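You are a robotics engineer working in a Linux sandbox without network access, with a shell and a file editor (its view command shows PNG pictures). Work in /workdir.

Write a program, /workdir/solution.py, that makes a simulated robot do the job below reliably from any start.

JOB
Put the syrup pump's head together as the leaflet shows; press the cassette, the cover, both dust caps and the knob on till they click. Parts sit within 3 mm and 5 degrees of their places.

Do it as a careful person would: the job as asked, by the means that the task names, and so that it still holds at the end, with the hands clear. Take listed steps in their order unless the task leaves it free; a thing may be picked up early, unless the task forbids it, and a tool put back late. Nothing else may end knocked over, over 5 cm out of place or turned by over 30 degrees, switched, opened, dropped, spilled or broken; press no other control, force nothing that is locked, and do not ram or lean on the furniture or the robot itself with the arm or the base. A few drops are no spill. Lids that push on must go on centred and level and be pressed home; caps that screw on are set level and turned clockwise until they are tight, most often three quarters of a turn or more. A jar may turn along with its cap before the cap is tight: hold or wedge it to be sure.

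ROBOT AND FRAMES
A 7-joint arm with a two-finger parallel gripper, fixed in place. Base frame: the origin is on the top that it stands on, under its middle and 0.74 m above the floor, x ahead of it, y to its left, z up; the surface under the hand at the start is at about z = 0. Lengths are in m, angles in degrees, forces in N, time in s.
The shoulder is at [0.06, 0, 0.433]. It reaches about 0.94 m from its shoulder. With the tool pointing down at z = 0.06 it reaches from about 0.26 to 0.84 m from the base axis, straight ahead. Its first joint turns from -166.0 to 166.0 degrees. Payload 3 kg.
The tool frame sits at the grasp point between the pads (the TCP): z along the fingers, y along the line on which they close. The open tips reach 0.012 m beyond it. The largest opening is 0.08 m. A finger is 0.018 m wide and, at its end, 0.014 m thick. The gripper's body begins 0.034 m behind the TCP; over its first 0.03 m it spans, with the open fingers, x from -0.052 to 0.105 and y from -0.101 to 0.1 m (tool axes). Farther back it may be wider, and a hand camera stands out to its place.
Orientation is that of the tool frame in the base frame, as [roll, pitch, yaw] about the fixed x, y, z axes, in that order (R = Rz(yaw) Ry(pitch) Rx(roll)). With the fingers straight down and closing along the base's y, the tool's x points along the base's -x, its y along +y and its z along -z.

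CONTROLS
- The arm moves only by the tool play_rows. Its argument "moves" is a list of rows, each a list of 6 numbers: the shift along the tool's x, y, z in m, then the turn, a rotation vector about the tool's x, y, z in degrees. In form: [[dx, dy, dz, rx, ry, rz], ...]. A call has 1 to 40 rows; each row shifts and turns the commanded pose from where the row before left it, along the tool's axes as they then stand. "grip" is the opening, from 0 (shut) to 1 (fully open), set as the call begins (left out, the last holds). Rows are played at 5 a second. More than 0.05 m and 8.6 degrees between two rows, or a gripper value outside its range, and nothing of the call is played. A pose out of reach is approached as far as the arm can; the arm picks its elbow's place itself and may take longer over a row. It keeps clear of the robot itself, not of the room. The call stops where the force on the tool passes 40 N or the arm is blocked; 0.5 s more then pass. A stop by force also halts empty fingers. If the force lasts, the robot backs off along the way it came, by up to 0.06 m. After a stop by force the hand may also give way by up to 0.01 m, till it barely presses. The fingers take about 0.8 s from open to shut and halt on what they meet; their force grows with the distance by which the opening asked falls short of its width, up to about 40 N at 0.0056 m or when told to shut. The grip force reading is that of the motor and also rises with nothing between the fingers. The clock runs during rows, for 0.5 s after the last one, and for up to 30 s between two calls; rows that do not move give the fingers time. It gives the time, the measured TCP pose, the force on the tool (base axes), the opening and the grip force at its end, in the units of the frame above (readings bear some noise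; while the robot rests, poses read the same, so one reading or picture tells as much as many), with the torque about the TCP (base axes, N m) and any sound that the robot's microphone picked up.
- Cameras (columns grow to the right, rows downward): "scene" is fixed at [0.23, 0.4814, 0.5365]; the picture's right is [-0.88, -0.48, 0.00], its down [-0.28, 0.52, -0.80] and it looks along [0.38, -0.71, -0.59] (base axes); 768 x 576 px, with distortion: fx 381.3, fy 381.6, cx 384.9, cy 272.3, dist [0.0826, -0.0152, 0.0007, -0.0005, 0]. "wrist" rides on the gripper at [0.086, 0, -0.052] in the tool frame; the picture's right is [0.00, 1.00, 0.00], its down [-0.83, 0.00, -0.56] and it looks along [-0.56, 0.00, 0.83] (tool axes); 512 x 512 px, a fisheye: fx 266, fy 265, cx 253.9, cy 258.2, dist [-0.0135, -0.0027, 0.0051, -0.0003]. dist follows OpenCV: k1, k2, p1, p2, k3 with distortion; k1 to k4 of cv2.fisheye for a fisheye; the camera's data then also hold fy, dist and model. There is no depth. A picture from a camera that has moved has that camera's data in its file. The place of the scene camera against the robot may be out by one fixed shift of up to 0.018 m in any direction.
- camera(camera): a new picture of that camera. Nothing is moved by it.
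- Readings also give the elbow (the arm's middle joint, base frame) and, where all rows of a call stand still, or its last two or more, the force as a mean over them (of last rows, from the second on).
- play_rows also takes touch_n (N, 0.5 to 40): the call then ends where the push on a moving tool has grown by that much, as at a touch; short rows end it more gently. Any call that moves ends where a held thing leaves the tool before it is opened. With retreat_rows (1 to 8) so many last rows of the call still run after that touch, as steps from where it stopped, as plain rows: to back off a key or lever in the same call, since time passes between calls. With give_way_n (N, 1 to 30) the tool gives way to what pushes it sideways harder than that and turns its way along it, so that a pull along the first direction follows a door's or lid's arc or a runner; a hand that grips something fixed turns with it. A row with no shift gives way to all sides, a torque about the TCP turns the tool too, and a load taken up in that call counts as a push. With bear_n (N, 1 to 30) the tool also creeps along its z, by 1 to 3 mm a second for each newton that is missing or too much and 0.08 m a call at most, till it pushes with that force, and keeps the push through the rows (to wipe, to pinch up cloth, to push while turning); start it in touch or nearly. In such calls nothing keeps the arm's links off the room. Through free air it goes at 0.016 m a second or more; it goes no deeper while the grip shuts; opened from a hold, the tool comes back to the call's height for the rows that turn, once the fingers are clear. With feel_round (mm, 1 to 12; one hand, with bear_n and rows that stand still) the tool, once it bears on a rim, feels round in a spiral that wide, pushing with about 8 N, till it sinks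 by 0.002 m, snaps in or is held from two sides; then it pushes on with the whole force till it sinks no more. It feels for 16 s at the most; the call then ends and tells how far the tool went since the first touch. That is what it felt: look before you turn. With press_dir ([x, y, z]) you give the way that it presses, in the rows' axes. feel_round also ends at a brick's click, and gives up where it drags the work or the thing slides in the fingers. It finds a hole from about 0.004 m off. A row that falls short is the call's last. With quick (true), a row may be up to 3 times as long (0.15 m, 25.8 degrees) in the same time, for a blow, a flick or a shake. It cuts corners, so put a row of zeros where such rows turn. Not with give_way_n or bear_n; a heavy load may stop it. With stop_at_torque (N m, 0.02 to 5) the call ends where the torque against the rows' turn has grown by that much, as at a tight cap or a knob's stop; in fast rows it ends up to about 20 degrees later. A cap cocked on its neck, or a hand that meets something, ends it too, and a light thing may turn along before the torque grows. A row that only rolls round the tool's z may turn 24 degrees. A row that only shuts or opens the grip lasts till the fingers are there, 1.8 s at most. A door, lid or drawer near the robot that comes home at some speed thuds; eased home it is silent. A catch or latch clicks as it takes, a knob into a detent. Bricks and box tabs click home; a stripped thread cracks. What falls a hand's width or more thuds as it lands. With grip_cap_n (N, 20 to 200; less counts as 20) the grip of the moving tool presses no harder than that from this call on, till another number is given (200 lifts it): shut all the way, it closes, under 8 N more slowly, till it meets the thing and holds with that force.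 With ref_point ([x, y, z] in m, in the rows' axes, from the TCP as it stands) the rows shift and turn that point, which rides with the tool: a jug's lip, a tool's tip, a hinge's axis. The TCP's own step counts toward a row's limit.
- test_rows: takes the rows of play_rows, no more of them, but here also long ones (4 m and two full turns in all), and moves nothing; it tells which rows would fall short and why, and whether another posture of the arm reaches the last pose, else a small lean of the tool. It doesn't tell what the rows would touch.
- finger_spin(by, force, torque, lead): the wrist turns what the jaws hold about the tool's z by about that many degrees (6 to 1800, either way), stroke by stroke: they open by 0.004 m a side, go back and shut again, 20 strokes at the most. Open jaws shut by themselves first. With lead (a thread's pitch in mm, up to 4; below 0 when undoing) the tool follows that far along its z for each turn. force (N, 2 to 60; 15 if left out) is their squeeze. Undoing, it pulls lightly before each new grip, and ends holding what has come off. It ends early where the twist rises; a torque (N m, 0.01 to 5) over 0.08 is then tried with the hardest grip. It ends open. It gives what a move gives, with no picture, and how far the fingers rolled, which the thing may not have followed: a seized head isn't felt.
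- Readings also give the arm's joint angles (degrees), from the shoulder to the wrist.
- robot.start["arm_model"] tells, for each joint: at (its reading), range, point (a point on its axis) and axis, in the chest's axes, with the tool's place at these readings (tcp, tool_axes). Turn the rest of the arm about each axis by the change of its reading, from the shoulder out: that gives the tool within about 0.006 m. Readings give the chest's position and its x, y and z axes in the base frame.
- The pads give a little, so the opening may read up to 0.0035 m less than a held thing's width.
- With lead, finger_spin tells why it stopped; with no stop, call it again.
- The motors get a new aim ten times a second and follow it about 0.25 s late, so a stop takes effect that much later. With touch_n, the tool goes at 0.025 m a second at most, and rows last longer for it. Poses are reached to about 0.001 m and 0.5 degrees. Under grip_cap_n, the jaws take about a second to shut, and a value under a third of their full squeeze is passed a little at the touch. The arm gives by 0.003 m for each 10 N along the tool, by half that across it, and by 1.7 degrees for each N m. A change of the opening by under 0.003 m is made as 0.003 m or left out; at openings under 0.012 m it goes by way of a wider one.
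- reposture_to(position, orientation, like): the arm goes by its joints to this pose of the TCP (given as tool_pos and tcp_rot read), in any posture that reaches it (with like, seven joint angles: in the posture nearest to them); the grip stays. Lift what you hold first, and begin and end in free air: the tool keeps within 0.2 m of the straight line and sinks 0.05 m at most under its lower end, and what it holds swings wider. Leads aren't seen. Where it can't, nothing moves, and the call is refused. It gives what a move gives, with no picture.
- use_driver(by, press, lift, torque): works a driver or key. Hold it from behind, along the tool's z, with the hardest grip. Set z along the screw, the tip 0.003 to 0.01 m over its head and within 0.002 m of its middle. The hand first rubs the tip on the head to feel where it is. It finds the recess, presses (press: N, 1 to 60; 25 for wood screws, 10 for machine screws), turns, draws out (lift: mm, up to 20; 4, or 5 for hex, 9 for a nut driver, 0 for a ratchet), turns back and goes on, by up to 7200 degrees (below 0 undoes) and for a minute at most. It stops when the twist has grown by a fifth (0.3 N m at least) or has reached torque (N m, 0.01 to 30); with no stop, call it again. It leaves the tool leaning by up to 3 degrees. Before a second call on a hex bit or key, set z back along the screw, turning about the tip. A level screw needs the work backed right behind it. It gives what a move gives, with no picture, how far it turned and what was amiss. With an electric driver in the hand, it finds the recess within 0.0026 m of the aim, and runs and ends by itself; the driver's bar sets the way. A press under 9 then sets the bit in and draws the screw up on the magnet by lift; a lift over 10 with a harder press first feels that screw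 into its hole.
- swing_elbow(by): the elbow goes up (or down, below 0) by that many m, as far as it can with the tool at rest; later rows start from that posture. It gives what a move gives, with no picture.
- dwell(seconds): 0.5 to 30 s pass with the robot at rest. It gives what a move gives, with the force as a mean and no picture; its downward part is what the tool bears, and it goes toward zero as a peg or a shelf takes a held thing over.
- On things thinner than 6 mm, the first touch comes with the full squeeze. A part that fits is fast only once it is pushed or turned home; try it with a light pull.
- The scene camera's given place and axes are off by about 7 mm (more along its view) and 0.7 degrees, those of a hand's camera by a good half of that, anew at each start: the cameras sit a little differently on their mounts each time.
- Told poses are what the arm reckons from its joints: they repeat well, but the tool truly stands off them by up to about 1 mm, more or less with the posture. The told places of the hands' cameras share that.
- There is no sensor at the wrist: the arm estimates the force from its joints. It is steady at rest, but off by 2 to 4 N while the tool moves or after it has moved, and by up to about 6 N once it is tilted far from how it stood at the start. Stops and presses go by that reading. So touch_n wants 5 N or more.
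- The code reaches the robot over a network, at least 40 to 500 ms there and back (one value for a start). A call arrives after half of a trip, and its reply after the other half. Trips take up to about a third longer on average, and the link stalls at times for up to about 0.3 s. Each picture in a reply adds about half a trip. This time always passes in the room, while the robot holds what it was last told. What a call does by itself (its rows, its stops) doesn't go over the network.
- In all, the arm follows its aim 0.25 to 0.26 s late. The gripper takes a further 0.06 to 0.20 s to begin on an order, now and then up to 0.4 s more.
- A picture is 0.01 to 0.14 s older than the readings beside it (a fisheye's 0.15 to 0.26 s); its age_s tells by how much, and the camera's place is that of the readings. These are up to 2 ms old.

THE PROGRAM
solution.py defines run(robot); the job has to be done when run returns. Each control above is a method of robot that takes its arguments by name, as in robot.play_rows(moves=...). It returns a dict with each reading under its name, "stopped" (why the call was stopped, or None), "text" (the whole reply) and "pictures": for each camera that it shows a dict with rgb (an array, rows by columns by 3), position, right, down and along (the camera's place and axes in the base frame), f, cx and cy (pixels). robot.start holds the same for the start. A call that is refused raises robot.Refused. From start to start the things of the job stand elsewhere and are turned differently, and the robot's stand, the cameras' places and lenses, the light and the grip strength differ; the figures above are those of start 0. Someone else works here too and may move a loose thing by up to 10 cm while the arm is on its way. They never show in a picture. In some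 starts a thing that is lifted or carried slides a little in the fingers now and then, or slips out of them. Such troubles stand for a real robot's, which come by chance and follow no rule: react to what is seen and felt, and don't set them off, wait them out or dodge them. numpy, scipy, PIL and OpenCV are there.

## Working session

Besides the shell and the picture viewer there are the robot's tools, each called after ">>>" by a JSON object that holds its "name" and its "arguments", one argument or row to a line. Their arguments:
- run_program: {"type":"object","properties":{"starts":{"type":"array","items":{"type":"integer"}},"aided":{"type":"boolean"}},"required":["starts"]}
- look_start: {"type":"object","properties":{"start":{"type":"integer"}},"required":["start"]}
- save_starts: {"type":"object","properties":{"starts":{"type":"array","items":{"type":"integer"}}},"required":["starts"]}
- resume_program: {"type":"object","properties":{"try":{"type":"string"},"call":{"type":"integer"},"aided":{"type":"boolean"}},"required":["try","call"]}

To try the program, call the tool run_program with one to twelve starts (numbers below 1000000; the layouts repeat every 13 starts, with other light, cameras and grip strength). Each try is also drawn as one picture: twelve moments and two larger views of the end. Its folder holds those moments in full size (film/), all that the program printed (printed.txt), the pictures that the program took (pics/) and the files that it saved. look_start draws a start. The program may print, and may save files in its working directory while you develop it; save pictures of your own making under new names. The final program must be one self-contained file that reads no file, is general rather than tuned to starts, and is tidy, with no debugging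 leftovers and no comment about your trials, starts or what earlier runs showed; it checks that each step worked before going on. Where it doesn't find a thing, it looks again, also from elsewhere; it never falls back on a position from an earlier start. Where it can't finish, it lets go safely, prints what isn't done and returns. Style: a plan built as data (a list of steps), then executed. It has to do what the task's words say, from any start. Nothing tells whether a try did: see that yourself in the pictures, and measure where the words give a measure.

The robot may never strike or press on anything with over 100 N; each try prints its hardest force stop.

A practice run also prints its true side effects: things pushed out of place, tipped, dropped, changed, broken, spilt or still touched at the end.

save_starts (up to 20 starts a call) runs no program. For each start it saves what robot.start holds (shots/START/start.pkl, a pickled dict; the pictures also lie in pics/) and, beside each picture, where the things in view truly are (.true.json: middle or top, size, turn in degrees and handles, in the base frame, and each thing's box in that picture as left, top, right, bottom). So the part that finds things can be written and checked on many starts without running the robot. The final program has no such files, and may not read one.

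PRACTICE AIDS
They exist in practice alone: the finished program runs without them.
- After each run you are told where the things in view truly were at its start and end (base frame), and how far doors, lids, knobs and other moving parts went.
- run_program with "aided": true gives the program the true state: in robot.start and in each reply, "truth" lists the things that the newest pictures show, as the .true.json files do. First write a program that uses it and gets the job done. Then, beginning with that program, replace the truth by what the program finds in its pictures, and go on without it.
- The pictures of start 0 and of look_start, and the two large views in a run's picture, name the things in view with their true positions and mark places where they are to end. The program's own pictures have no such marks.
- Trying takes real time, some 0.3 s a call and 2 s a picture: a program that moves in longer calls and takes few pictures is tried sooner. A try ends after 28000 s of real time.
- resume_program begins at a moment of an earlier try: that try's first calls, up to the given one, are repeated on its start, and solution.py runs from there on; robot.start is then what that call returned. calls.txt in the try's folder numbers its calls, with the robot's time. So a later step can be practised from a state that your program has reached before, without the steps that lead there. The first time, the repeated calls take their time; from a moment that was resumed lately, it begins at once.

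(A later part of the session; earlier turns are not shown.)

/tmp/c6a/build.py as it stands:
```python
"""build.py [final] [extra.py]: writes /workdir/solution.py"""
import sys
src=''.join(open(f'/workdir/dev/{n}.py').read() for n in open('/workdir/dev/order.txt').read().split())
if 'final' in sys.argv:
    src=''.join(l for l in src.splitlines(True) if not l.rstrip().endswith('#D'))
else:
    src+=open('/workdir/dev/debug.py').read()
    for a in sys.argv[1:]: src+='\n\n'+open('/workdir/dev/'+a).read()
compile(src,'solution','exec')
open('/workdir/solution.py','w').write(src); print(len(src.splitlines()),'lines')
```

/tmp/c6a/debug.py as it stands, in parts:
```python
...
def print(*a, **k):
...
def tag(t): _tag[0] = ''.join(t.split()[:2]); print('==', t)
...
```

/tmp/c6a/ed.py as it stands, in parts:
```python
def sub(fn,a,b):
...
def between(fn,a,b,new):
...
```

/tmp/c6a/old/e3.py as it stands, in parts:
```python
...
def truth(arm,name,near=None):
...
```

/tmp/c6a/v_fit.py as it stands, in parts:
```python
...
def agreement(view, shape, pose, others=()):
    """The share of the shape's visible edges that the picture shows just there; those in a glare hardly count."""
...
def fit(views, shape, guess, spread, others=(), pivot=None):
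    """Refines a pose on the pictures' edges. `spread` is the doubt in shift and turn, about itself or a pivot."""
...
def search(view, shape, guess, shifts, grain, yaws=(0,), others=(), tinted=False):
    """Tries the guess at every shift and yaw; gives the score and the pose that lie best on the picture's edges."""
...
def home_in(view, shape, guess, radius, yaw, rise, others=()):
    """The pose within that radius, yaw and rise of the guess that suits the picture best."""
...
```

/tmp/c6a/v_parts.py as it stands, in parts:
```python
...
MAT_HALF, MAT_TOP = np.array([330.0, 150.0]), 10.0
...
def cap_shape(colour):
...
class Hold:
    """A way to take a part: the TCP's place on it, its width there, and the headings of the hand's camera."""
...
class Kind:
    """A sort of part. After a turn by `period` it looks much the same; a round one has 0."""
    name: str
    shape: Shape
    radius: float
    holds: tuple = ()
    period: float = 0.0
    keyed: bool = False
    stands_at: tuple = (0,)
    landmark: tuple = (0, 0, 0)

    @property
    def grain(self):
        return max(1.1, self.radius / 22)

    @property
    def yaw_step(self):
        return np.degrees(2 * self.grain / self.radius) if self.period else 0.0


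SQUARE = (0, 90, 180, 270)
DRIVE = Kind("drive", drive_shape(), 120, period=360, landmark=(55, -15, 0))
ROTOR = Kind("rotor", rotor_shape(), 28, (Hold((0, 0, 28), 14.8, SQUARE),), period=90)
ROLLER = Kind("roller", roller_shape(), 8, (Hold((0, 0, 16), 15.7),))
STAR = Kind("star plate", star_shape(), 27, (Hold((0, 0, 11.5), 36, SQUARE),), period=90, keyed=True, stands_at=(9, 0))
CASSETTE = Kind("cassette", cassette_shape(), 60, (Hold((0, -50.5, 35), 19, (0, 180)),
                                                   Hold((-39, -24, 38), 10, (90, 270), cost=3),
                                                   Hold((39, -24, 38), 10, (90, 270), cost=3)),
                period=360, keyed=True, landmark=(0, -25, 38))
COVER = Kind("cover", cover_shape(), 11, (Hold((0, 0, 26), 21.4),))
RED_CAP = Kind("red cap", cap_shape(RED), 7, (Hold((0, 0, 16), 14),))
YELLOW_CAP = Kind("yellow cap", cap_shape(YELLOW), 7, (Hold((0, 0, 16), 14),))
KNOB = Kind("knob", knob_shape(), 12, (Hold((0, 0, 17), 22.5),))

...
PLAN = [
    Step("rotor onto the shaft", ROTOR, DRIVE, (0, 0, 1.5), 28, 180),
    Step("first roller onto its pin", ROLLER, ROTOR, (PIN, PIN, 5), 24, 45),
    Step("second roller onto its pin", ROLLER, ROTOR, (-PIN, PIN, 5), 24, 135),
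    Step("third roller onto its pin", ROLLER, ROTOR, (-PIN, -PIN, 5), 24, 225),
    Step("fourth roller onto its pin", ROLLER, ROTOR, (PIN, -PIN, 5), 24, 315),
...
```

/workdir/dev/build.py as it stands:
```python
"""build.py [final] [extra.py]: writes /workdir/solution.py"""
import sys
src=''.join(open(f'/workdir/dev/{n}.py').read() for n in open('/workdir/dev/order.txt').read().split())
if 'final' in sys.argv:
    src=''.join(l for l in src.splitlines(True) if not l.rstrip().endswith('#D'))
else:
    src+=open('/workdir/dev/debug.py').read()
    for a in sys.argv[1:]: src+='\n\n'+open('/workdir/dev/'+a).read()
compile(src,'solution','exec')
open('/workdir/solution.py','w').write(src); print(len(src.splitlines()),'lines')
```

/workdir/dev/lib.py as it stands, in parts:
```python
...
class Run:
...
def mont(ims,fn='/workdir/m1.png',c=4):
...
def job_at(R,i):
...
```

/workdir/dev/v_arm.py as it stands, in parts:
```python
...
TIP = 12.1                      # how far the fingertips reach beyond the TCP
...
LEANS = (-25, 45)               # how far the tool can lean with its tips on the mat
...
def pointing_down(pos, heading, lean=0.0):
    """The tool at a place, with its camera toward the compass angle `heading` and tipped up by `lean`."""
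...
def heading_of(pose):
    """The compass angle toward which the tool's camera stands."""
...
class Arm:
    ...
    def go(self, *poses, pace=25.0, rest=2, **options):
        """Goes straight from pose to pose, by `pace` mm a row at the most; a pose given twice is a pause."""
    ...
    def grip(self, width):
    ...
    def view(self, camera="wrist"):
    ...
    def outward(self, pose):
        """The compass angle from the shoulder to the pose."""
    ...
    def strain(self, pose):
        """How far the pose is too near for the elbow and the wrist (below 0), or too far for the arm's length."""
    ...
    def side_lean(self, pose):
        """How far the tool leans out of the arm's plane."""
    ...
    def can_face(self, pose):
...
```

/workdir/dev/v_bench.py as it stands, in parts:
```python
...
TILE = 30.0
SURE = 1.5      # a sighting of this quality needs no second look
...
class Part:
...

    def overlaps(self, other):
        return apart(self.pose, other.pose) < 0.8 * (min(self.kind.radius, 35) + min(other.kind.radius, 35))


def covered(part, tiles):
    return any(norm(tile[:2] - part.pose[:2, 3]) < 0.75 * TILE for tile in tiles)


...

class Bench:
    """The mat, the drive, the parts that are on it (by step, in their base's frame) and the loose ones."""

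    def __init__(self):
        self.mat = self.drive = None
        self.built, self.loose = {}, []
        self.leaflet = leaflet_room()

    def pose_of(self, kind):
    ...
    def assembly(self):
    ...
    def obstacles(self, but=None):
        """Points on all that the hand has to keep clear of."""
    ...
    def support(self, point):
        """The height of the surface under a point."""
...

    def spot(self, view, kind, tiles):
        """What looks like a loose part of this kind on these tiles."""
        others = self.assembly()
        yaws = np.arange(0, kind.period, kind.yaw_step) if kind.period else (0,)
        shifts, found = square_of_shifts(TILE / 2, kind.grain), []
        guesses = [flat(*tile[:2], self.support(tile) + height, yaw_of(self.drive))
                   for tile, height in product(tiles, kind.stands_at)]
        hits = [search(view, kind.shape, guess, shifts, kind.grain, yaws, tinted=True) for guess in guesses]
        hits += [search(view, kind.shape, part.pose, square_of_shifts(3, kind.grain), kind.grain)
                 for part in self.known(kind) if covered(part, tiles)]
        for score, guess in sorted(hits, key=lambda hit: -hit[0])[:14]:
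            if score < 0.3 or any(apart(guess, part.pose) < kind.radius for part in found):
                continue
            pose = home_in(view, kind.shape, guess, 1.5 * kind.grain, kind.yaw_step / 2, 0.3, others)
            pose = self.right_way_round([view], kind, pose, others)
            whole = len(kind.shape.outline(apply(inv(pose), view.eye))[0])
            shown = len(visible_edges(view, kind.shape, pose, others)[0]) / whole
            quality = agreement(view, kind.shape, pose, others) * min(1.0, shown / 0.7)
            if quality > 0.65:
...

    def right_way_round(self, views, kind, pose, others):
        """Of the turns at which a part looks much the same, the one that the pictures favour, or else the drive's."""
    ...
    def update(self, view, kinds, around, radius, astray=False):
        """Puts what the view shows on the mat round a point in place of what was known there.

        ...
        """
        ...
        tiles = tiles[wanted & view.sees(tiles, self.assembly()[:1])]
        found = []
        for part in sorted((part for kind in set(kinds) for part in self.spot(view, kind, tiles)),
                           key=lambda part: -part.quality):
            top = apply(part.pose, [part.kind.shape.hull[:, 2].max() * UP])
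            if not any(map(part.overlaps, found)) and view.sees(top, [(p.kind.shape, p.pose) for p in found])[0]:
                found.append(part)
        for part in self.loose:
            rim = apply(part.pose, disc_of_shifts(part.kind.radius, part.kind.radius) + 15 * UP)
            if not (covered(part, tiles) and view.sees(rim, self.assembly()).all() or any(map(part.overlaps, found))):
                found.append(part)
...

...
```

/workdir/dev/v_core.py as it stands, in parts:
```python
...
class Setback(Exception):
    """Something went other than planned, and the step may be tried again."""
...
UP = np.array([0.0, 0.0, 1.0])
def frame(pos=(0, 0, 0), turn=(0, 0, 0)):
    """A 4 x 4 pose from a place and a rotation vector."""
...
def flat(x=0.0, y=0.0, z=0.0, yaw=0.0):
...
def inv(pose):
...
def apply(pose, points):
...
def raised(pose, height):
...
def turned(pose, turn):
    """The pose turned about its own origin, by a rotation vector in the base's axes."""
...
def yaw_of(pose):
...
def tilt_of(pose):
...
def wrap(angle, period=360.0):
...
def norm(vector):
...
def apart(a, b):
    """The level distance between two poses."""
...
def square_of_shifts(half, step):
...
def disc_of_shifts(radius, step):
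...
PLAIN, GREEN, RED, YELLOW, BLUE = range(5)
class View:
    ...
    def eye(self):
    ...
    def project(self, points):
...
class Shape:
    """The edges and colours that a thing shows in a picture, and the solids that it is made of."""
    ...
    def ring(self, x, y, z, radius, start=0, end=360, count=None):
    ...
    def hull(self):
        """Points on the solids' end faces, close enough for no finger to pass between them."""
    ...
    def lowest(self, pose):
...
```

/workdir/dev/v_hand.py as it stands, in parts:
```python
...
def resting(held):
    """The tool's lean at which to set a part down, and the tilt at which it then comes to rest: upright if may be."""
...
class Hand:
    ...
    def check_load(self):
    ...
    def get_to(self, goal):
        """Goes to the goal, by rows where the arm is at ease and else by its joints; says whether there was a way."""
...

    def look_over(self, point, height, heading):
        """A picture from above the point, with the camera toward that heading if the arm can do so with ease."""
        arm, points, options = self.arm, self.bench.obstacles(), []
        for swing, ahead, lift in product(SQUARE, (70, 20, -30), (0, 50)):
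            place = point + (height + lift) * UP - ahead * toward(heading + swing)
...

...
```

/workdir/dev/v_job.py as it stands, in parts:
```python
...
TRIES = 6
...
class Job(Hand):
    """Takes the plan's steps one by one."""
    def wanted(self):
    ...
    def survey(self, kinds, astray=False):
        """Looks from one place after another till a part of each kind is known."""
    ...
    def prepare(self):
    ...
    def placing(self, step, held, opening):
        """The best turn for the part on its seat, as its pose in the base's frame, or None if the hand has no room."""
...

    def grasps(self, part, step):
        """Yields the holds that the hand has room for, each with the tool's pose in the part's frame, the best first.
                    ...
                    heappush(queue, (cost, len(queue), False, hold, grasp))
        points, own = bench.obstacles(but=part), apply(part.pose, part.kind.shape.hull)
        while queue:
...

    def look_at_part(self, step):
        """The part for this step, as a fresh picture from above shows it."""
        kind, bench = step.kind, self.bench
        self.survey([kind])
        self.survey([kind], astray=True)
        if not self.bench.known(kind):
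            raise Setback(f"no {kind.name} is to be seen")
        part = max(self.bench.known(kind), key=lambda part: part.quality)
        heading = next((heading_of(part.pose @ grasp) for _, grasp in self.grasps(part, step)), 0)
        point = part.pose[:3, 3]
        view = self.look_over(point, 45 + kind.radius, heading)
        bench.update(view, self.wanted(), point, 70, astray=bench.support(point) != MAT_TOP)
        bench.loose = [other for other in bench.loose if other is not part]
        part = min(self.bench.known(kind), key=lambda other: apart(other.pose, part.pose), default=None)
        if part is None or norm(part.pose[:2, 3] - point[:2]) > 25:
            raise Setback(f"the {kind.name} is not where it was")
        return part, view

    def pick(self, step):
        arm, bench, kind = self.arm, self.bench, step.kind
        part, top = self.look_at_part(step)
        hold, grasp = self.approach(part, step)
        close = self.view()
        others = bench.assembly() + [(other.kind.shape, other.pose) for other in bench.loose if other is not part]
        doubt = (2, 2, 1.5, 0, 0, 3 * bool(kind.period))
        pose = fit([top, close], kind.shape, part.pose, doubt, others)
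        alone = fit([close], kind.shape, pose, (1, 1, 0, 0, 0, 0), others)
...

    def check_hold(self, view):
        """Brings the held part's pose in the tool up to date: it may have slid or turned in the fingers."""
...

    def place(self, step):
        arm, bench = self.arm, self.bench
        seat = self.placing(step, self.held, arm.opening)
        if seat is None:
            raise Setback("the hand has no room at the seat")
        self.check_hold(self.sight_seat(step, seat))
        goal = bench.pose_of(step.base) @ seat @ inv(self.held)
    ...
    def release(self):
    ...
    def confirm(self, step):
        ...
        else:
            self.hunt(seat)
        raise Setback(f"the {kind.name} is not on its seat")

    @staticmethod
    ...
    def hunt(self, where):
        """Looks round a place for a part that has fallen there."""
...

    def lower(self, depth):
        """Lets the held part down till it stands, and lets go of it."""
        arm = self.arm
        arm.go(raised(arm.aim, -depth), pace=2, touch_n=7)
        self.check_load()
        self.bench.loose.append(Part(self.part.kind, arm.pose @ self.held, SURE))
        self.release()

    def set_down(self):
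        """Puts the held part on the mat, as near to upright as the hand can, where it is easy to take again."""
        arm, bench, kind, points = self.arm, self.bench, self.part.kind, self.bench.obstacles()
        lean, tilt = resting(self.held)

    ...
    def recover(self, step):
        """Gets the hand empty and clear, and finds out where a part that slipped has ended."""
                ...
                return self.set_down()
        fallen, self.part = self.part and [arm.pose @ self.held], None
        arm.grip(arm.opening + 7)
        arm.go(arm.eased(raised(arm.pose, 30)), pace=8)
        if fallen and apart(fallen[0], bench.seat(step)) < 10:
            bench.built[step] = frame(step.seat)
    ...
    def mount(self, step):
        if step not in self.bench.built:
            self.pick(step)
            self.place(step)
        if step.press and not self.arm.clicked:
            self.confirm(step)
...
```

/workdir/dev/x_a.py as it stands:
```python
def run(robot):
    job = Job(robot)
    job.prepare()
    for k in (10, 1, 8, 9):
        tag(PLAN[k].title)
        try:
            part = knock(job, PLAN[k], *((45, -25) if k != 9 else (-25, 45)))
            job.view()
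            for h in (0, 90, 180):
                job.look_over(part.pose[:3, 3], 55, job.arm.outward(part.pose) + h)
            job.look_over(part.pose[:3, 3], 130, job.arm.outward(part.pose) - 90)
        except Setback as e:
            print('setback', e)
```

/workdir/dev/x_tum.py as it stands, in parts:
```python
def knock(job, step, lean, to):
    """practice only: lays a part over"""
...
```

>>> {"name": "run_program", "arguments": {
  "starts": [113],
  "aided": true
}}

```text
start 113: the program crashed; ended at 94 s after 46 calls; force stops 0; side effects: none; picture: runs/024_start113/film.png
truly, at the start (base frame, m): pump drive middle [0.3, -0.414, 0.063], turned 135.0 degrees; pump rotor middle [0.424, -0.537, 0.027], turned 135.0 degrees; pump roller middle [0.569, -0.527, 0.019], turned 45.0 degrees; pump roller middle [0.53, -0.488, 0.019], turned 45.0 degrees; pump roller middle [0.491, -0.449, 0.019], turned 45.0 degrees; pump roller middle [0.452, -0.41, 0.019], turned 45.0 degrees; star plate middle [0.491, -0.605, 0.021], turned 135.0 degrees; tube cassette middle [0.154, -0.27, 0.035], turned 135.0 degrees; clear pump cover middle [0.209, -0.131, 0.023], turned 45.0 degrees; red dust cap middle [0.272, -0.195, 0.019], turned 45.0 degrees; yellow dust cap middle [0.311, -0.233, 0.019], turned 45.0 degrees; speed knob middle [0.368, -0.29, 0.019], turned 45.0 degrees; dosing pump leaflet middle [-0.1, -0.36, 0.133], turned 146.0 degrees; three line pump unit middle [-0.081, -0.689, 0.03], turned -45.0 degrees
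truly, at the end (base frame, m): pump drive middle [0.3, -0.414, 0.063], turned 135.0 degrees; pump roller middle [0.452, -0.41, 0.019], turned 45.0 degrees; tube cassette middle [0.154, -0.27, 0.035], turned 135.0 degrees; clear pump cover middle [0.209, -0.131, 0.023], turned 45.0 degrees; red dust cap middle [0.272, -0.195, 0.019], turned 45.0 degrees; yellow dust cap middle [0.311, -0.233, 0.019], turned 45.0 degrees; speed knob middle [0.48, -0.305, 0.022], turned 41.0 degrees; green parts board middle [0.343, -0.371, 0.01], turned 135.0 degrees; blue parts board middle [0.226, -0.417, -0.286], turned 135.0 degrees
setback
Traceback (most recent call last):
  File "solution.py", line 1316, in grasps
    elif self.placing(step, inv(grasp), hold.width) is not None:
         ~~~~~~~~~~~~^^^^^^^^^^^^^^^^^^^^^^^^^^^^^^
  File "solution.py", line 1276, in placing
    points, base, options = bench.obstacles(), bench.pose_of(step.base), []
                                               ~~~~~~~~~~~~~^^^^^^^^^^^
  File "solution.py", line 908, in pose_of
    return next(self.pose_of(step.base) @ seat for step, seat in self.built.items() if step.kind is kind)
StopIteration

The above exception was the direct cause of the following exception:

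Traceback (most recent call last):
  File "solution.py", line 1687, in run
    part = knock(job, PLAN[k], *((45, -25) if k != 9 else (-25, 45)))
  File "solution.py", line 1657, in knock
    part, top = job.look_at_part(step)
                ~~~~~~~~~~~~~~~~^^^^^^
  File "solution.py", line 1343, in look_at_part
    heading = next((heading_of(part.pose @ grasp) for _, grasp in self.grasps(part, step)), 0)
  File "solution.py", line 1343, in <genexpr>
    heading = next((heading_of(part.pose @ grasp) for _, grasp in self.grasps(part, step)), 0)
                                                                  ~~~~~~~~~~~^^^^^^^^^^^^
RuntimeError: generator raised StopIteration
```

```bash
cd /workdir/dev; grep -v '^  cal\|^  case' ../runs/024_start113/log.txt | sed -n '/== knob/,$p' | cut -c1-190 | head -50
sed -i 's/^    job.prepare()$/    job.prepare(); job.placing = lambda *a: np.eye(4)/' x_a.py
```

```text
== knob onto the spindle
   . t72.5 p[ 332.8 -350.3  106.8] e[-0.4 -0.8 -0.2] r[-0.1 -0.5 -0.4] F[-1.4  0.6  1.8] o80.1 J[-54, 26, 1, 145, -2, 8, 69]
   view 13
   . t76.1 p[ 332.8 -350.2  106.8] e[0.  0.1 0. ] r[-0.  0.  0.] F[-1.4  0.6  1.9] o32.8 J[-54, 26, 1, 145, -2, 8, 69]
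  way 2 to (390.60 -283.57 43.47 yaw 15.00 tilt 45.00)
   . t78.2 p[ 367.1 -301.4   74.9] e[0. 0. 0.] r[0. 0. 0.] F[-2.1  0.1  1.1] o32.8 J[-31, 34, -10, 133, -10, 32, 21]
  swung [-31.  34. -10. 133. -10.  32.  21.] 
   . t80.1 p[ 390.7 -283.5   43.6] e[0. 0. 0.] r[0. 0. 0.] F[-2.9  1.1  1. ] o32.8 J[-9, 48, -20, 119, -18, 51, -26]
  swung [ -9.  48. -20. 119. -17.  51. -27.] 
   view 14
   . t83.1 p[ 374.2 -287.7   26.6] e[-0.   0.3  0.1] r[-0.2  0.1  0. ] F[-2.4  0.9  1.1] o32.8 J[-10, 50, -20, 120, -18, 48, -26]
   . t85.1 p[ 374.2 -287.8   26.5] e[-0.   0.2  0. ] r[-0.2  0.1 -0.4] F[-1.8  0.3  2.3] o22.4 J[-10, 50, -20, 120, -18, 48, -26]
   . t86.7 p[ 374.2 -287.9   36.1] e[-0.   0.1 -0.4] r[-0.2  0.1 -0.5] F[-1.3  1.  -0.5] o22.4 J[-10, 49, -20, 121, -18, 49, -26]
   view 15 [speed knob in tool [-0.4 -0.5  9.6] tilt 0]
   . t88.1 p[ 374.  -287.9   41.3] e[-0.2  0.1 -0.2] r[-0.2  0.1 -0.5] F[-1.4  2.2 -0.6] o22.4 J[-10, 48, -20, 121, -18, 49, -26]
  way 2 to (466.43 -323.01 48.02 yaw 135.00 tilt 25.00)
   . t89.2 p[ 374.1 -287.9   80.9] e[0. 0. 0.] r[0. 0. 0.] F[-1.2 -0.8 -0.4] o22.4 J[-8, 42, -22, 124, -20, 52, -27]
  swung [ -9.  42. -22. 124. -20.  52. -27.] 
   . t93.7 p[ 461.7 -317.9   66.3] e[0. 0. 0.] r[0. 0. 0.] F[ 0.1  2.5 -0.3] o0.0 J[-43, 43, 3, 113, 2, 46, -172] stopped: the held thing left the tool; the commanded pose is now the measure
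  swung [ -41.   45.    2.  109.    2.   51. -176.] 
setback the knob slipped out of the fingers
== first roller onto its pin
```

```bash
cd /workdir/dev; cat > x_a.py <<'EOF'
def run(robot):
    job = Job(robot)
    job.prepare(); job.placing = lambda *a: np.eye(4)
    for k in (10, 1, 8, 9):
        tag(PLAN[k].title)
        try:
            part = knock(job, PLAN[k], *((45, -25) if k != 9 else (-25, 45)))
            p = part.pose
        except Setback as e:
            print('setback', e); p = job.arm.pose; job.part = None
        job.arm.grip(40)
        job.view()
        for h in (0, 90, 180):
            job.look_over(np.r_[p[:2, 3], 10], 55, job.arm.outward(p) + h)
        job.look_over(np.r_[p[:2, 3], 10], 130, job.arm.outward(p) - 90)
EOF
python3 build.py x_tum.py x_a.py
```

```text
1695 lines
```

>>> {"name": "run_program", "arguments": {
  "starts": [114],
  "aided": true
}}

```text
start 114: the program ran to its end; ended at 281 s after 150 calls; force stops 0; side effects: none; picture: runs/025_start114/film.png
truly, at the start (base frame, m): pump drive middle [0.458, -0.068, 0.063], turned 179.0 degrees; pump rotor middle [0.633, -0.07, 0.027], turned 179.0 degrees; pump roller middle [0.729, 0.039, 0.019], turned 89.0 degrees; pump roller middle [0.674, 0.04, 0.019], turned 89.0 degrees; pump roller middle [0.619, 0.04, 0.019], turned 89.0 degrees; pump roller middle [0.564, 0.041, 0.019], turned 89.0 degrees; star plate middle [0.728, -0.071, 0.021], turned 179.0 degrees; tube cassette middle [0.253, -0.067, 0.035], turned 179.0 degrees; clear pump cover middle [0.195, 0.071, 0.023], turned 89.0 degrees; red dust cap middle [0.285, 0.07, 0.019], turned 89.0 degrees; yellow dust cap middle [0.34, 0.069, 0.019], turned 89.0 degrees; speed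 knob middle [0.42, 0.068, 0.019], turned 89.0 degrees; green parts board middle [0.459, -0.008, 0.01], turned 179.0 degrees; dosing pump leaflet middle [0.178, -0.306, 0.133], turned 177.0 degrees
truly, at the end (base frame, m): pump drive middle [0.458, -0.068, 0.063], turned 179.0 degrees; pump rotor middle [0.633, -0.07, 0.027], turned 179.0 degrees; pump roller middle [0.729, 0.039, 0.019], turned 89.0 degrees; pump roller middle [0.555, 0.125, 0.018], turned 106.0 degrees; pump roller middle [0.619, 0.04, 0.019], turned 89.0 degrees; pump roller middle [0.564, 0.041, 0.019], turned 89.0 degrees; tube cassette middle [0.253, -0.067, 0.035], turned 179.0 degrees; clear pump cover middle [0.195, 0.071, 0.023], turned 89.0 degrees; red dust cap middle [0.473, 0.129, 0.017], turned -59.0 degrees; yellow dust cap middle [0.653, 0.112, 0.017], turned 59.0 degrees; speed knob middle [0.513, 0.078, 0.019], turned 85.0 degrees; green parts board middle [0.459, -0.008, 0.01], turned 179.0 degrees
setback
```

```bash
cd /workdir/dev; grep -v '^  cal\|^  case\|swung' ../runs/025_start114/log.txt | sed -n '/== knob/,/== first/p' | cut -c1-190 | head -24; grep -n "^==\|view\|setback" ../runs/025_start114/log.txt | sed -n '14,$p' | cut -c1-80 | tr '\n' ' '
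cat > t.py <<'EOF'
from lib import *
R=Run('/workdir/runs/025_start114')
print(R[len(R)-1].truth[:4])
EOF
python3 t.py | cut -c1-1200
```

```text
== knob onto the spindle
  way 1 to (437.25 -0.53 107.04 yaw -75.81 tilt 0.00)
   . t64.5 p[437.2  -0.6 107.3] e[0. 0. 0.] r[0. 0. 0.] F[ 0.  -0.7 -0.9] o80.1 J[1, 22, -1, 156, 2, 2, 74]
   view 13
   . t68.8 p[437.   -0.6 107.3] e[-0.2  0.   0. ] r[-0. -0.  0.] F[ 0.3 -1.  -0.5] o32.2 J[1, 22, -1, 156, 2, 2, 74]
  way 3 to (430.74 87.98 43.66 yaw 60.00 tilt 45.00)
   . t71.0 p[427.7  59.2  95.9] e[0. 0. 0.] r[0. 0. 0.] F[ 1.4 -2.1 -1. ] o32.2 J[22, 26, -10, 144, -7, 30, 27]
   . t73.0 p[431.   87.7  83.7] e[0. 0. 0.] r[0. 0. 0.] F[-0.7  0.6  0.1] o32.2 J[44, 38, -19, 130, -16, 53, -21]
   . t74.1 p[430.8  87.7  43.7] e[0. 0. 0.] r[0. 0. 0.] F[1.8 0.8 1.3] o32.2 J[42, 44, -17, 126, -15, 50, -20]
   view 14
   . t77.1 p[422.2  73.   27.1] e[-0.1 -0.3  0.4] r[ 0.   0.1 -0.1] F[ 0.4 -0.2  0.3] o32.2 J[42, 46, -17, 128, -16, 47, -20]
   . t79.1 p[422.3  73.   27.1] e[ 0.  -0.3  0.4] r[ 0.   0.1 -0.1] F[ 0.3 -0.1  0.3] o0.0 J[42, 46, -17, 128, -16, 47, -20]
   . t80.8 p[421.9  73.1  36.5] e[-0.4 -0.2 -0.2] r[ 0.   0.1 -0.1] F[0.4 0.  0.8] o0.0 J[42, 45, -18, 129, -16, 48, -20]
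   view 15
   . t82.5 p[421.8  73.3  41.8] e[-0.5  0.   0.1] r[ 0.   0.1 -0.1] F[-0.2  0.1 -2.5] o0.0 J[42, 44, -18, 129, -16, 48, -20]
setback the knob slipped out of the fingers
   . t84.7 p[421.8  73.3  41.8] e[-0.5  0.   0.1] r[ 0.   0.1 -0.1] F[-0.2  0.1 -2.6] o39.9 J[42, 44, -18, 129, -16, 48, -20]
   view 16
  way 2 to (353.19 59.40 65.00 yaw -168.55 tilt 0.00)
   . t88.1 p[377.4  76.6  53.9] e[0. 0. 0.] r[0. 0. 0.] F[ 1.3 -2.6  0.2] o39.9 J[26, 31, -8, 149, -11, 20, -98]
   . t90.8 p[353.3  59.1  64.5] e[0. 0. 0.] r[0. 0. 0.] F[-0.4 -0.5 -1. ] o39.9 J[13, 30, -3, 165, -4, -15, -176]
   view 17
   . t92.6 p[353.2  59.2  80.2] e[-0.1  0.1  0.7] r[ 0.  -0.  -0.1] F[ 1.6 -0.3 -0.1] o39.9 J[13, 26, -3, 166, -5, -12, -176]
  way 2 to (435.70 4.69 95.00 yaw -78.55 tilt 0.00)
57:== knob onto the spindle 61:   view 13 70:   view 14 74:   view 15 76:setback the knob slipped out of the fingers 78:   view 16 84:   view 17 91:   view 18 97:   view 19 101:   view 20 102:== first roller onto its pin 104:   view 21 114:   view 22 118:   view 23 [pump roller in tool [-1.6  0.4  8.8] tilt 0] 131:   view 24 135:   view 25 139:   view 26 141:   view 27 145:   view 28 146:== red cap onto the red port 152:   view 29 159:   view 30 163:   view 31 [red dust cap in tool [-1.1  0.7 11.1] tilt 0] 174:   view 32 178:   view 33 182:   view 34 186:   view 35 188:   view 36 189:== yellow cap onto the yellow port 193:   view 37 202:   view 38 206:   view 39 [yellow dust cap in tool [-0.1  0.  10.4] tilt 0] 221:   view 40 229:   view 41 232:   view 42 238:   view 43 240:   view 44 [{'name': 'pump drive', 'centre': [0.458, -0.068, 0.063], 'size': [0.2, 0.14, 0.106], 'yaw': 179.0, 'tilt': 0, 'foot_top_z': [0.01, 0.116]}, {'name': 'pump rotor', 'centre': [0.633, -0.07, 0.027], 'size': [0.056, 0.056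, 0.034], 'yaw': 179.0, 'tilt': 0, 'foot_top_z': [0.01, 0.044]}, {'name': 'pump roller', 'centre': [0.729, 0.039, 0.019], 'size': [0.016, 0.015, 0.018], 'yaw': 89.0, 'tilt': 0, 'foot_top_z': [0.01, 0.028]}, {'name': 'pump roller', 'centre': [0.555, 0.125, 0.018], 'size': [0.016, 0.015, 0.018], 'yaw': 106.0, 'tilt': 90, 'foot_top_z': [0.007, 0.028]}]
```

```bash
cd /workdir/dev; cat > t.py <<'EOF'
from lib import *
R=Run('/workdir/runs/025_start114')
def crop(v,p,size=250,half=17):
    c=v.project(np.array([p]))[0]; w=2*half*v.focal[0]/norm(np.array(p)-v.eye); s=size/w
    M=np.array([[s,0,size/2-s*c[0]],[0,s,size/2-s*c[1]]])
    im=cv2.warpAffine(v.rgb,M,(size,size),flags=cv2.INTER_CUBIC)
    cv2.putText(im,v.name[:4],(3,14),0,0.5,(255,255,0),1); return im
ims=[]
for ids,p in ((range(24,29),(555,125,18)),(range(32,37),(473,129,17)),(range(40,45),(653,112,17))):
    ims+=[crop(R[i],p) for i in ids]
mont(ims,c=5)
for t in R[44].truth:
    if t['tilt']: print(t)
EOF
python3 t.py
```

```text
{'name': 'pump roller', 'centre': [0.555, 0.125, 0.018], 'size': [0.016, 0.015, 0.018], 'yaw': 106.0, 'tilt': 90, 'foot_top_z': [0.007, 0.028]}
{'name': 'red dust cap', 'centre': [0.473, 0.129, 0.017], 'size': [0.014, 0.014, 0.017], 'yaw': -59.0, 'tilt': 90, 'foot_top_z': [0.008, 0.026]}
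{'name': 'yellow dust cap', 'centre': [0.653, 0.112, 0.017], 'size': [0.014, 0.014, 0.017], 'yaw': 59.0, 'tilt': 90, 'foot_top_z': [0.008, 0.026]}
```

View /workdir/m1.png

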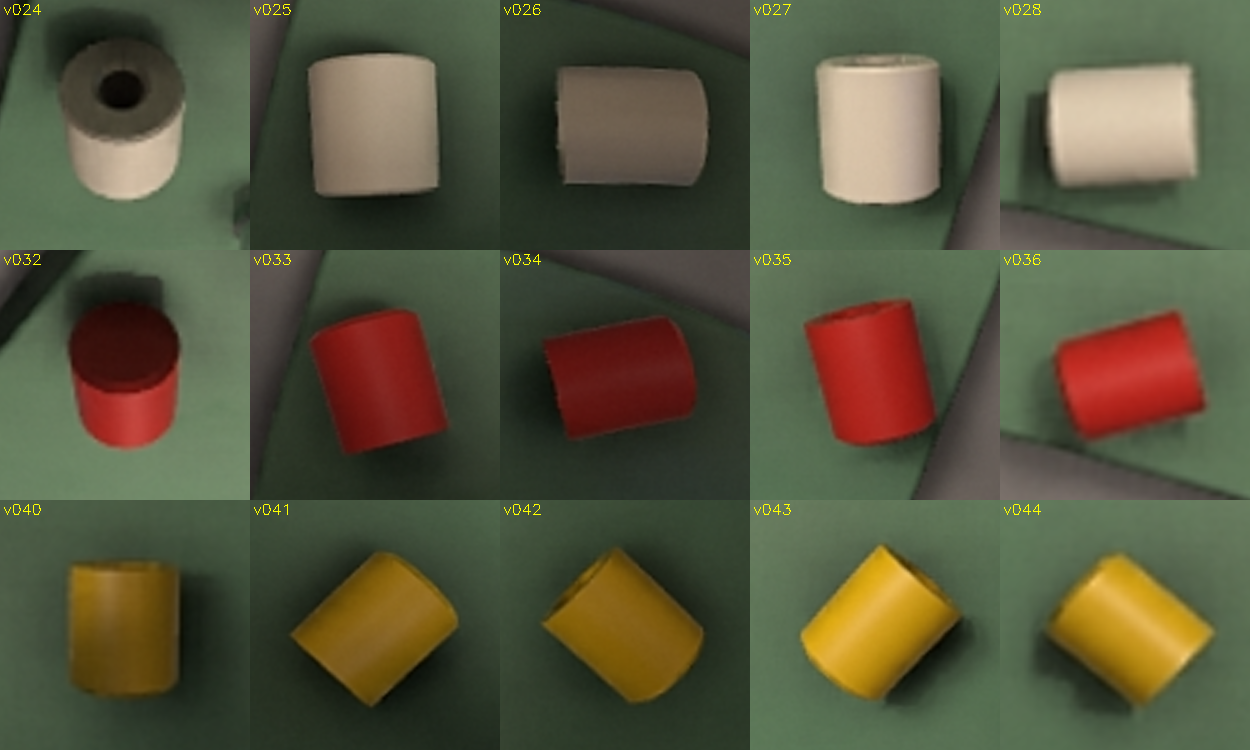

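```bash
cd /workdir/dev; cat > t.py <<'EOF'
from ed import *
sub('v_parts.py','''    """A sort of part. After a turn by `period` it looks much the same; a round one has 0."""
''','''    """A sort of part. After a turn by `period` it looks much the same; a round one has 0.

    A small one may also come to lie at the tilt `lies_at`; its `mouth` is what only its underside shows.
    """
''')
sub('v_parts.py','''    landmark: tuple = (0, 0, 0)

''','''    landmark: tuple = (0, 0, 0)
    lies_at: float = 0.0
    mouth: Shape = None

    @property
    def height(self):
        return self.shape.hull[:, 2].max()

''')
between('v_parts.py','''    @property
    def yaw_step(self):''','SQUARE = (','''    def resting(self, tilt):
        """Its pose on a level surface, at this tilt."""
        pose = frame(turn=(0, tilt, 0))
        return raised(pose, -self.shape.lowest(pose))


''')
sub('v_parts.py','(Hold((0, 0, 16), 15.7),))','(Hold((0, 0, 16), 15.7),), lies_at=90)')
sub('v_parts.py','cap_shape(RED), 7, (Hold((0, 0, 16), 14),))','cap_shape(RED), 7, (Hold((0, 0, 16), 14),), lies_at=90, mouth=CAP_MOUTH)')
sub('v_parts.py','cap_shape(YELLOW), 7, (Hold((0, 0, 16), 14),))','cap_shape(YELLOW), 7, (Hold((0, 0, 16), 14),), lies_at=90, mouth=CAP_MOUTH)')
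sub('v_parts.py','(Hold((0, 0, 17), 22.5),))','(Hold((0, 0, 17), 22.5),), lies_at=95, mouth=KNOB_MOUTH)')
sub('v_parts.py','SQUARE = (0, 90, 180, 270)\n','SQUARE = (0, 90, 180, 270)\nCAP_MOUTH, KNOB_MOUTH = Shape(0.7).ring(0, 0, 0, 4), Shape(0.7).ring(0, 0, 0, 3.2)\n')

between('v_bench.py','    def overlaps(self, other):','def covered(','''    @property
    def middle(self):
        return self.pose @ frame(self.kind.height / 2 * UP)

    @property
    def tumbled(self):
        return tilt_of(self.pose) > 45

    @property
    def lying(self):
        return 45 < tilt_of(self.pose) < 135

    def overlaps(self, other):
        return apart(self.middle, other.middle) < 0.8 * (min(self.kind.radius, 35) + min(other.kind.radius, 35))


''')
sub('v_bench.py','part.pose[:2, 3]) < 0.75 * TILE','part.middle[:2, 3]) < 0.75 * TILE')
sub('v_bench.py','        self.built, self.loose = {}, []\n','        self.built, self.loose, self.fallen = {}, [], set()\n')
between('v_bench.py','    def spot(self, view, kind, tiles):','            whole = len(','''    def spot(self, view, kind, tiles, tilt):
        """What looks like a loose part of this kind, at this tilt, on these tiles."""
        others, period = self.assembly(), 360 if tilt else kind.period
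        step = np.degrees(2 * kind.grain / kind.radius) if period else 0
        yaws = np.arange(0, period, step) if period else (0,)
        shifts, found = square_of_shifts(TILE / 2, kind.grain), []
        guesses = [flat(*tile[:2], self.support(tile) + height, yaw_of(self.drive)) @ kind.resting(tilt)
                   for tile, height in product(tiles, kind.stands_at)]
        hits = [search(view, kind.shape, guess, shifts, kind.grain, yaws, tinted=True) for guess in guesses]
        hits += [search(view, kind.shape, part.pose, square_of_shifts(3, kind.grain), kind.grain)
                 for part in self.known(kind) if covered(part, tiles) and part.lying == bool(tilt)]
        for score, guess in sorted(hits, key=lambda hit: -hit[0])[:14]:
            if score < 0.3 or any(apart(guess, part.pose) < kind.radius for part in found):
                continue
            pose = home_in(view, kind.shape, guess, 1.5 * kind.grain, step / 2, 0.3, others)
            pose = self.right_way_round([view], kind, pose, others)
''')
between('v_bench.py','        found = []\n        for part in sorted((part for kind','            if not any(map(part.overlaps, found)) and','''        rests = {(kind, tilt) for kind in kinds for tilt in (0, kind.lies_at * (kind in self.fallen))}
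        seen, found = [part for kind, tilt in rests for part in self.spot(view, kind, tiles, tilt)], []
        for part in sorted(seen, key=lambda part: -part.quality):
            top = raised(part.middle, part.kind.height / 2)[None, :3, 3]
''')
sub('v_bench.py',"            rim = apply(part.pose, disc_of_shifts(part.kind.radius, part.kind.radius) + 15 * UP)\n","            rim = part.middle[:3, 3] + disc_of_shifts(part.kind.radius, part.kind.radius)\n")

between('v_job.py','    def grasps(self, part, step):','        points, own = bench.obstacles(but=part)','''    def holds(self, part, step):
        """Yields the ways to take a part, each as its cost, the hold and the tool's pose."""
        for hold in part.kind.holds:
            for heading, lean in product(hold.headings, range(-30, 31, 5)):
                pose = part.pose @ pointing_down(hold.point, heading, lean)
                swing = abs(wrap(heading_of(pose) - yaw_of(self.bench.drive) - step.facing))
                yield hold.cost + abs(lean) / 4 + swing / 200, hold, pose

    def righting_holds(self, part):
        """The same for a part that has tumbled: across its waist, and leaning so that it can be turned upright."""
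        hold, waist = part.kind.holds[0], apply(part.middle, UP)
        along = np.degrees(np.arctan2(part.pose[1, 2], part.pose[0, 2]))
        for heading, lean in product((along, along + 180) if part.lying else hold.headings, (0, *LEANS)):
            pose = pointing_down(waist, heading, lean) @ frame((3 - TIP) * UP)
            yield resting(inv(pose) @ part.pose)[1] / 2 + abs(lean) / 10, hold, pose

    def grasps(self, part, step):
        """Yields the holds that the hand has room for, each with the tool's pose in the part's frame, the best first.

        Last come those with which the part can't go onto its seat, but can be moved to a better place.
        """
        arm, bench, queue, roundabout = self.arm, self.bench, [], []
        for cost, hold, pose in self.righting_holds(part) if part.tumbled else self.holds(part, step):
            if arm.can_face(pose):
                cost += arm.side_lean(pose) / 5 + abs(arm.strain(raised(pose, 8))) / 2
                heappush(queue, (cost, len(queue), False, hold, inv(part.pose) @ pose))
''')
sub('v_job.py',"            elif self.placing(step, inv(grasp), hold.width) is not None:","            elif part.tumbled or self.placing(step, inv(grasp), hold.width) is not None:")
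between('v_job.py','    def look_at_part(self, step):','    def pick(self, step):','''    def look_at_part(self, step):
        """The part for this step, as a fresh picture from above shows it."""
        kind, bench = step.kind, self.bench
        self.survey([kind])
        if not bench.known(kind):
            bench.fallen.add(kind)
            self.survey([kind], astray=True)
        if not bench.known(kind):
            raise Setback(f"no {kind.name} is to be seen")
        known = max(bench.known(kind), key=lambda part: part.quality - part.tumbled)
        heading = next((heading_of(known.pose @ grasp) for _, grasp in self.grasps(known, step)), 0)
        point = np.r_[known.middle[:2, 3], bench.support(known.middle[:3, 3])]
        view = self.look_over(point, 45 + kind.radius, heading, 0 if known.lying else 70)
        bench.update(view, self.wanted(), point, 70, astray=point[2] != MAT_TOP)
        bench.loose = [other for other in bench.loose if other is not known]
        part = min(bench.known(kind), key=lambda other: apart(other.middle, known.middle), default=None)
        if part is None or apart(part.middle, known.middle) > 25:
            raise Setback(f"the {kind.name} is not where it was")
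        if kind in bench.fallen:
            part.pose = right_way_up(view, part)
        return part, view

''')
sub('v_job.py',"3 * bool(kind.period))\n        pose = fit([top, close]","3 * bool(kind.period or part.lying))\n        pose = fit([top, close]")
sub('v_hand.py','def look_over(self, point, height, heading):','def look_over(self, point, height, heading, past=70):')
sub('v_hand.py','product(SQUARE, (70, 20, -30), (0, 50))','product(SQUARE, (past, past - 50, past - 100), (0, 50))')
sub('v_bench.py','class Bench:','''def right_way_up(view, part):
    """The part's pose, turned end over end if need be: of its ends, only the underside shows a mouth."""
    kind = part.kind
    both = (part.pose, part.middle @ frame(turn=(0, 180, 0)) @ inv(part.middle) @ part.pose)
    if kind.mouth is None:
        return max(both, key=lambda pose: pose[2, 2] + 0.1 * pose[0, 2])
    showing, hiding = sorted(both, key=lambda pose: apply(inv(pose), view.eye)[2])
    print('  mouth', round(agreement(view, kind.mouth, showing), 2), apply(inv(showing), view.eye))  #D
    return showing if agreement(view, kind.mouth, showing) > 0.5 else hiding


class Bench:''')
between('v_job.py','    def lower(self, depth):','    def set_down(self):','''    def lower(self, depth):
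        """Lets the held part down till it rests, and lets go of it."""
        arm, kind, tilt = self.arm, self.part.kind, resting(self.held)[1]
        arm.go(raised(arm.aim, -depth), pace=2, touch_n=7)
        self.check_load()
        pose = arm.pose @ self.held
        axis = np.cross(UP, pose[:3, 2])
        pose = turned(pose, (tilt - tilt_of(pose)) * axis / max(norm(axis), 1e-9))
        self.bench.loose.append(Part(kind, raised(pose, self.bench.support(pose[:3, 3]) - kind.shape.lowest(pose)), SURE))
        self.release()

''')
sub('v_job.py','''        if step not in self.bench.built:
            self.pick(step)
            self.place(step)
''','''        if step not in self.bench.built:
            self.place(step, self.take(step))
''')
sub('v_job.py','''    def place(self, step):
        arm, bench = self.arm, self.bench
        seat = self.placing(step, self.held, arm.opening)
        if seat is None:
            raise Setback("the hand has no room at the seat")
''','''    def place(self, step, seat):
        arm, bench = self.arm, self.bench
''')
sub('v_job.py','''    def check_hold(self, view):''','''    def take(self, step):
        """Takes the part so that it can go onto its seat, if need be after moving or righting it; gives the seat."""
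        for _ in range(TRIES):
            self.pick(step)
            seat = None if self.part.tumbled else self.placing(step, self.held, self.arm.opening)
            if seat is not None:
                return seat
            self.set_down()
        raise Setback("the hand has no room at the seat")

    def check_hold(self, view):''')
sub('v_job.py','''        fallen, self.part = self.part and [arm.pose @ self.held], None
''','''        fallen, self.part = self.part and [arm.pose @ self.held], None
        if fallen:
            bench.fallen.add(step.kind)
''')
sub('v_job.py','''        else:
            self.hunt(seat)
''','''        else:
            bench.fallen.add(kind)
            self.hunt(seat)
''')
EOF
python3 t.py
cat > t.py <<'EOF'
from lib import *
import time
R=Run('/workdir/runs/025_start114')
for ids,p,kind in ((range(24,29),(555,125,18),ROLLER),(range(32,37),(473,129,17),RED_CAP),(range(40,45),(653,112,17),YELLOW_CAP)):
  for i in ids:
    j=job_at(R,i); b=j.bench; b.fallen={kind}; b.loose=[x for x in b.loose if norm(x.pose[:2,3]-p[:2])>20]
    t=time.time(); b.update(R[i],[s.kind for s in PLAN],np.array(p,float),150 if i==ids[-1] else 70,True)
    print(i,round(time.time()-t,1),[(x.kind.name,x.middle[:3,3].round(1).tolist(),round(tilt_of(x.pose)),round(np.degrees(np.arctan2(x.pose[1,2],x.pose[0,2]))),round(x.quality,2)) for x in b.loose if norm(x.middle[:2,3]-p[:2])<30 or x.lying])
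EOF
python3 t.py
```

```text
24 5.7 [('roller', [555.5, 125.4, 17.4], 90, -163, 1.51)]
25 3.6 [('roller', [555.0, 125.2, 18.3], 90, -164, 1.4)]
26 3.0 [('roller', [555.5, 125.2, 18.3], 90, -164, 1.31)]
27 4.8 [('roller', [555.1, 125.6, 18.2], 90, -165, 1.41)]
28 18.4 [('roller', [555.2, 124.9, 18.0], 90, -163, 1.52)]
32 4.2 [('red cap', [472.3, 128.6, 16.8], 90, -149, 1.7)]
33 2.8 [('roller', [551.8, 122.7, 20.2], 70, 15, 1.5), ('red cap', [472.1, 128.2, 17.1], 90, 31, 1.42)]
34 2.3 [('red cap', [471.8, 128.3, 17.2], 90, 31, 1.48)]
35 3.6 [('red cap', [472.2, 128.2, 17.0], 90, 31, 1.51)]
36 13.2 [('red cap', [472.0, 128.7, 17.2], 90, 31, 1.57)]
40 2.6 [('roller', [551.8, 122.7, 20.2], 70, 15, 1.5), ('red cap', [470.5, 125.0, 19.9], 70, 30, 1.5), ('yellow cap', [652.8, 112.0, 17.2], 90, 149, 1.37)]
41 2.3 [('roller', [551.8, 122.7, 20.2], 70, 15, 1.5), ('red cap', [470.5, 125.0, 19.9], 70, 30, 1.5), ('yellow cap', [652.4, 112.2, 17.4], 90, -31, 1.47)]
42 2.2 [('roller', [551.8, 122.7, 20.2], 70, 15, 1.5), ('red cap', [470.5, 125.0, 19.9], 70, 30, 1.5), ('yellow cap', [652.6, 112.1, 17.3], 90, 148, 1.35)]
43 3.2 [('roller', [551.8, 122.7, 20.2], 70, 15, 1.5), ('red cap', [470.5, 125.0, 19.9], 70, 30, 1.5), ('yellow cap', [652.3, 112.7, 17.2], 90, 148, 1.44)]
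44 12.2 [('yellow cap', [652.2, 112.7, 17.3], 90, -31, 1.51), ('red cap', [470.5, 125.0, 19.9], 70, 30, 1.5)]
```

```bash
cd /workdir/dev; cat > x_tum.py <<'EOF'
def retry(job, step, f):
    for k in range(4):
        try:
            if k: job.recover(step)
            return f()
        except Setback as e:
            print('setback ' + str(e))

def knock(job, step):
    """practice only: lays a part over; gives its pose"""
    global resting
    job.holds = lambda part, step: ((0, part.kind.holds[0], pointing_down(apply(part.middle, UP), h, 45) @ frame((3 - TIP) * UP)) for h in range(0, 360, 15))
    placing, job.placing = job.placing, lambda *a: np.eye(4)
    old = resting
    try:
        job.pick(step)
        if not job.part.tumbled: resting = lambda held: (-25, 90)
        job.set_down()
    finally:
        resting = old; del job.holds; job.placing = placing
    job.bench.fallen.add(step.kind)
    return job.bench.loose[-1]

def invert(job, step, known):
    """practice only: stands a lying part on its head"""
    global right_way_up
    old = right_way_up
    def wrong(view, part):
        old(view, part)
        both = (part.pose, part.middle @ frame(turn=(0, 180, 0)) @ inv(part.middle) @ part.pose)
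        return min(both, key=lambda p: p[:3, 2] @ known.pose[:3, 2])
    right_way_up = wrong
    try:
        job.pick(step); job.set_down()
    finally: right_way_up = old
    return job.bench.loose[-1]
EOF
cat > x_a.py <<'EOF'
def run(robot):
    job = Job(robot)
    job.prepare(); job.placing = lambda *a: np.eye(4); job.bench.seat = lambda s: np.eye(4)
    for k in (10, 8, 9, 1):
        step = PLAN[k]
        tag('knock ' + step.kind.name)
        part = retry(job, step, lambda: knock(job, step))
        if part is None: continue
        tag('ends ' + step.kind.name)
        along = np.degrees(np.arctan2(part.pose[1, 2], part.pose[0, 2])); p = np.r_[part.middle[:2, 3], 10]
        for h in (0, 180):
            job.look_over(p, 45 + step.kind.radius, along + h, 0)
            if job.get_to(pointing_down(p + 40 * UP, along + h, -25)): job.view()
        if k == 1: break
        tag('invert ' + step.kind.name)
        part = retry(job, step, lambda: invert(job, step, part))
        if part is None: continue
        tag('head ' + step.kind.name)
        p = np.r_[part.middle[:2, 3], 10]
        for h in (0, 90, 180):
            job.look_over(p, 45 + step.kind.radius, job.arm.outward(part.pose) + h)
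        tag('right ' + step.kind.name)
        retry(job, step, lambda: (job.take(step), job.set_down()))
EOF
python3 build.py x_tum.py x_a.py
```

```text
1774 lines
```

>>> {"name": "run_program", "arguments": {
  "starts": [114],
  "aided": true
}}

```text
start 114: the program ran to its end; ended at 536 s after 251 calls; force stops 0; side effects: none; picture: runs/026_start114/film.png
truly, at the start (base frame, m): pump drive middle [0.458, -0.068, 0.063], turned 179.0 degrees; pump rotor middle [0.633, -0.07, 0.027], turned 179.0 degrees; pump roller middle [0.729, 0.039, 0.019], turned 89.0 degrees; pump roller middle [0.674, 0.04, 0.019], turned 89.0 degrees; pump roller middle [0.619, 0.04, 0.019], turned 89.0 degrees; pump roller middle [0.564, 0.041, 0.019], turned 89.0 degrees; star plate middle [0.728, -0.071, 0.021], turned 179.0 degrees; tube cassette middle [0.253, -0.067, 0.035], turned 179.0 degrees; clear pump cover middle [0.195, 0.071, 0.023], turned 89.0 degrees; red dust cap middle [0.285, 0.07, 0.019], turned 89.0 degrees; yellow dust cap middle [0.34, 0.069, 0.019], turned 89.0 degrees; speed knob middle [0.42, 0.068, 0.019], turned 89.0 degrees; green parts board middle [0.459, -0.008, 0.01], turned 179.0 degrees; dosing pump leaflet middle [0.178, -0.306, 0.133], turned 177.0 degrees
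truly, at the end (base frame, m): pump drive middle [0.458, -0.068, 0.063], turned 179.0 degrees; pump roller middle [0.675, 0.122, 0.018], turned -76.0 degrees; pump roller middle [0.674, 0.04, 0.019], turned 89.0 degrees; pump roller middle [0.619, 0.04, 0.019], turned 89.0 degrees; pump roller middle [0.499, 0.067, 0.019], turned 109.0 degrees; star plate middle [0.728, -0.071, 0.021], turned 179.0 degrees; tube cassette middle [0.253, -0.067, 0.035], turned 179.0 degrees; clear pump cover middle [0.195, 0.071, 0.023], turned 89.0 degrees; red dust cap middle [0.581, 0.093, 0.017], turned -112.0 degrees; yellow dust cap middle [0.443, 0.122, 0.019], turned -95.0 degrees; speed knob middle [0.556, 0.126, 0.021], turned -75.0 degrees; green parts board middle [0.459, -0.008, 0.01], turned 179.0 degrees
setback the knob is not where it was
setback the knob is not where it was
setback the knob is not where it was
setback the knob is not where it was
setback the red cap is not where it was
setback the hand has no room round the red cap
setback the hand has no room round the red cap
setback the hand has no room round the red cap
setback the hand has no room round the yellow cap
setback the hand has no room round the yellow cap
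```

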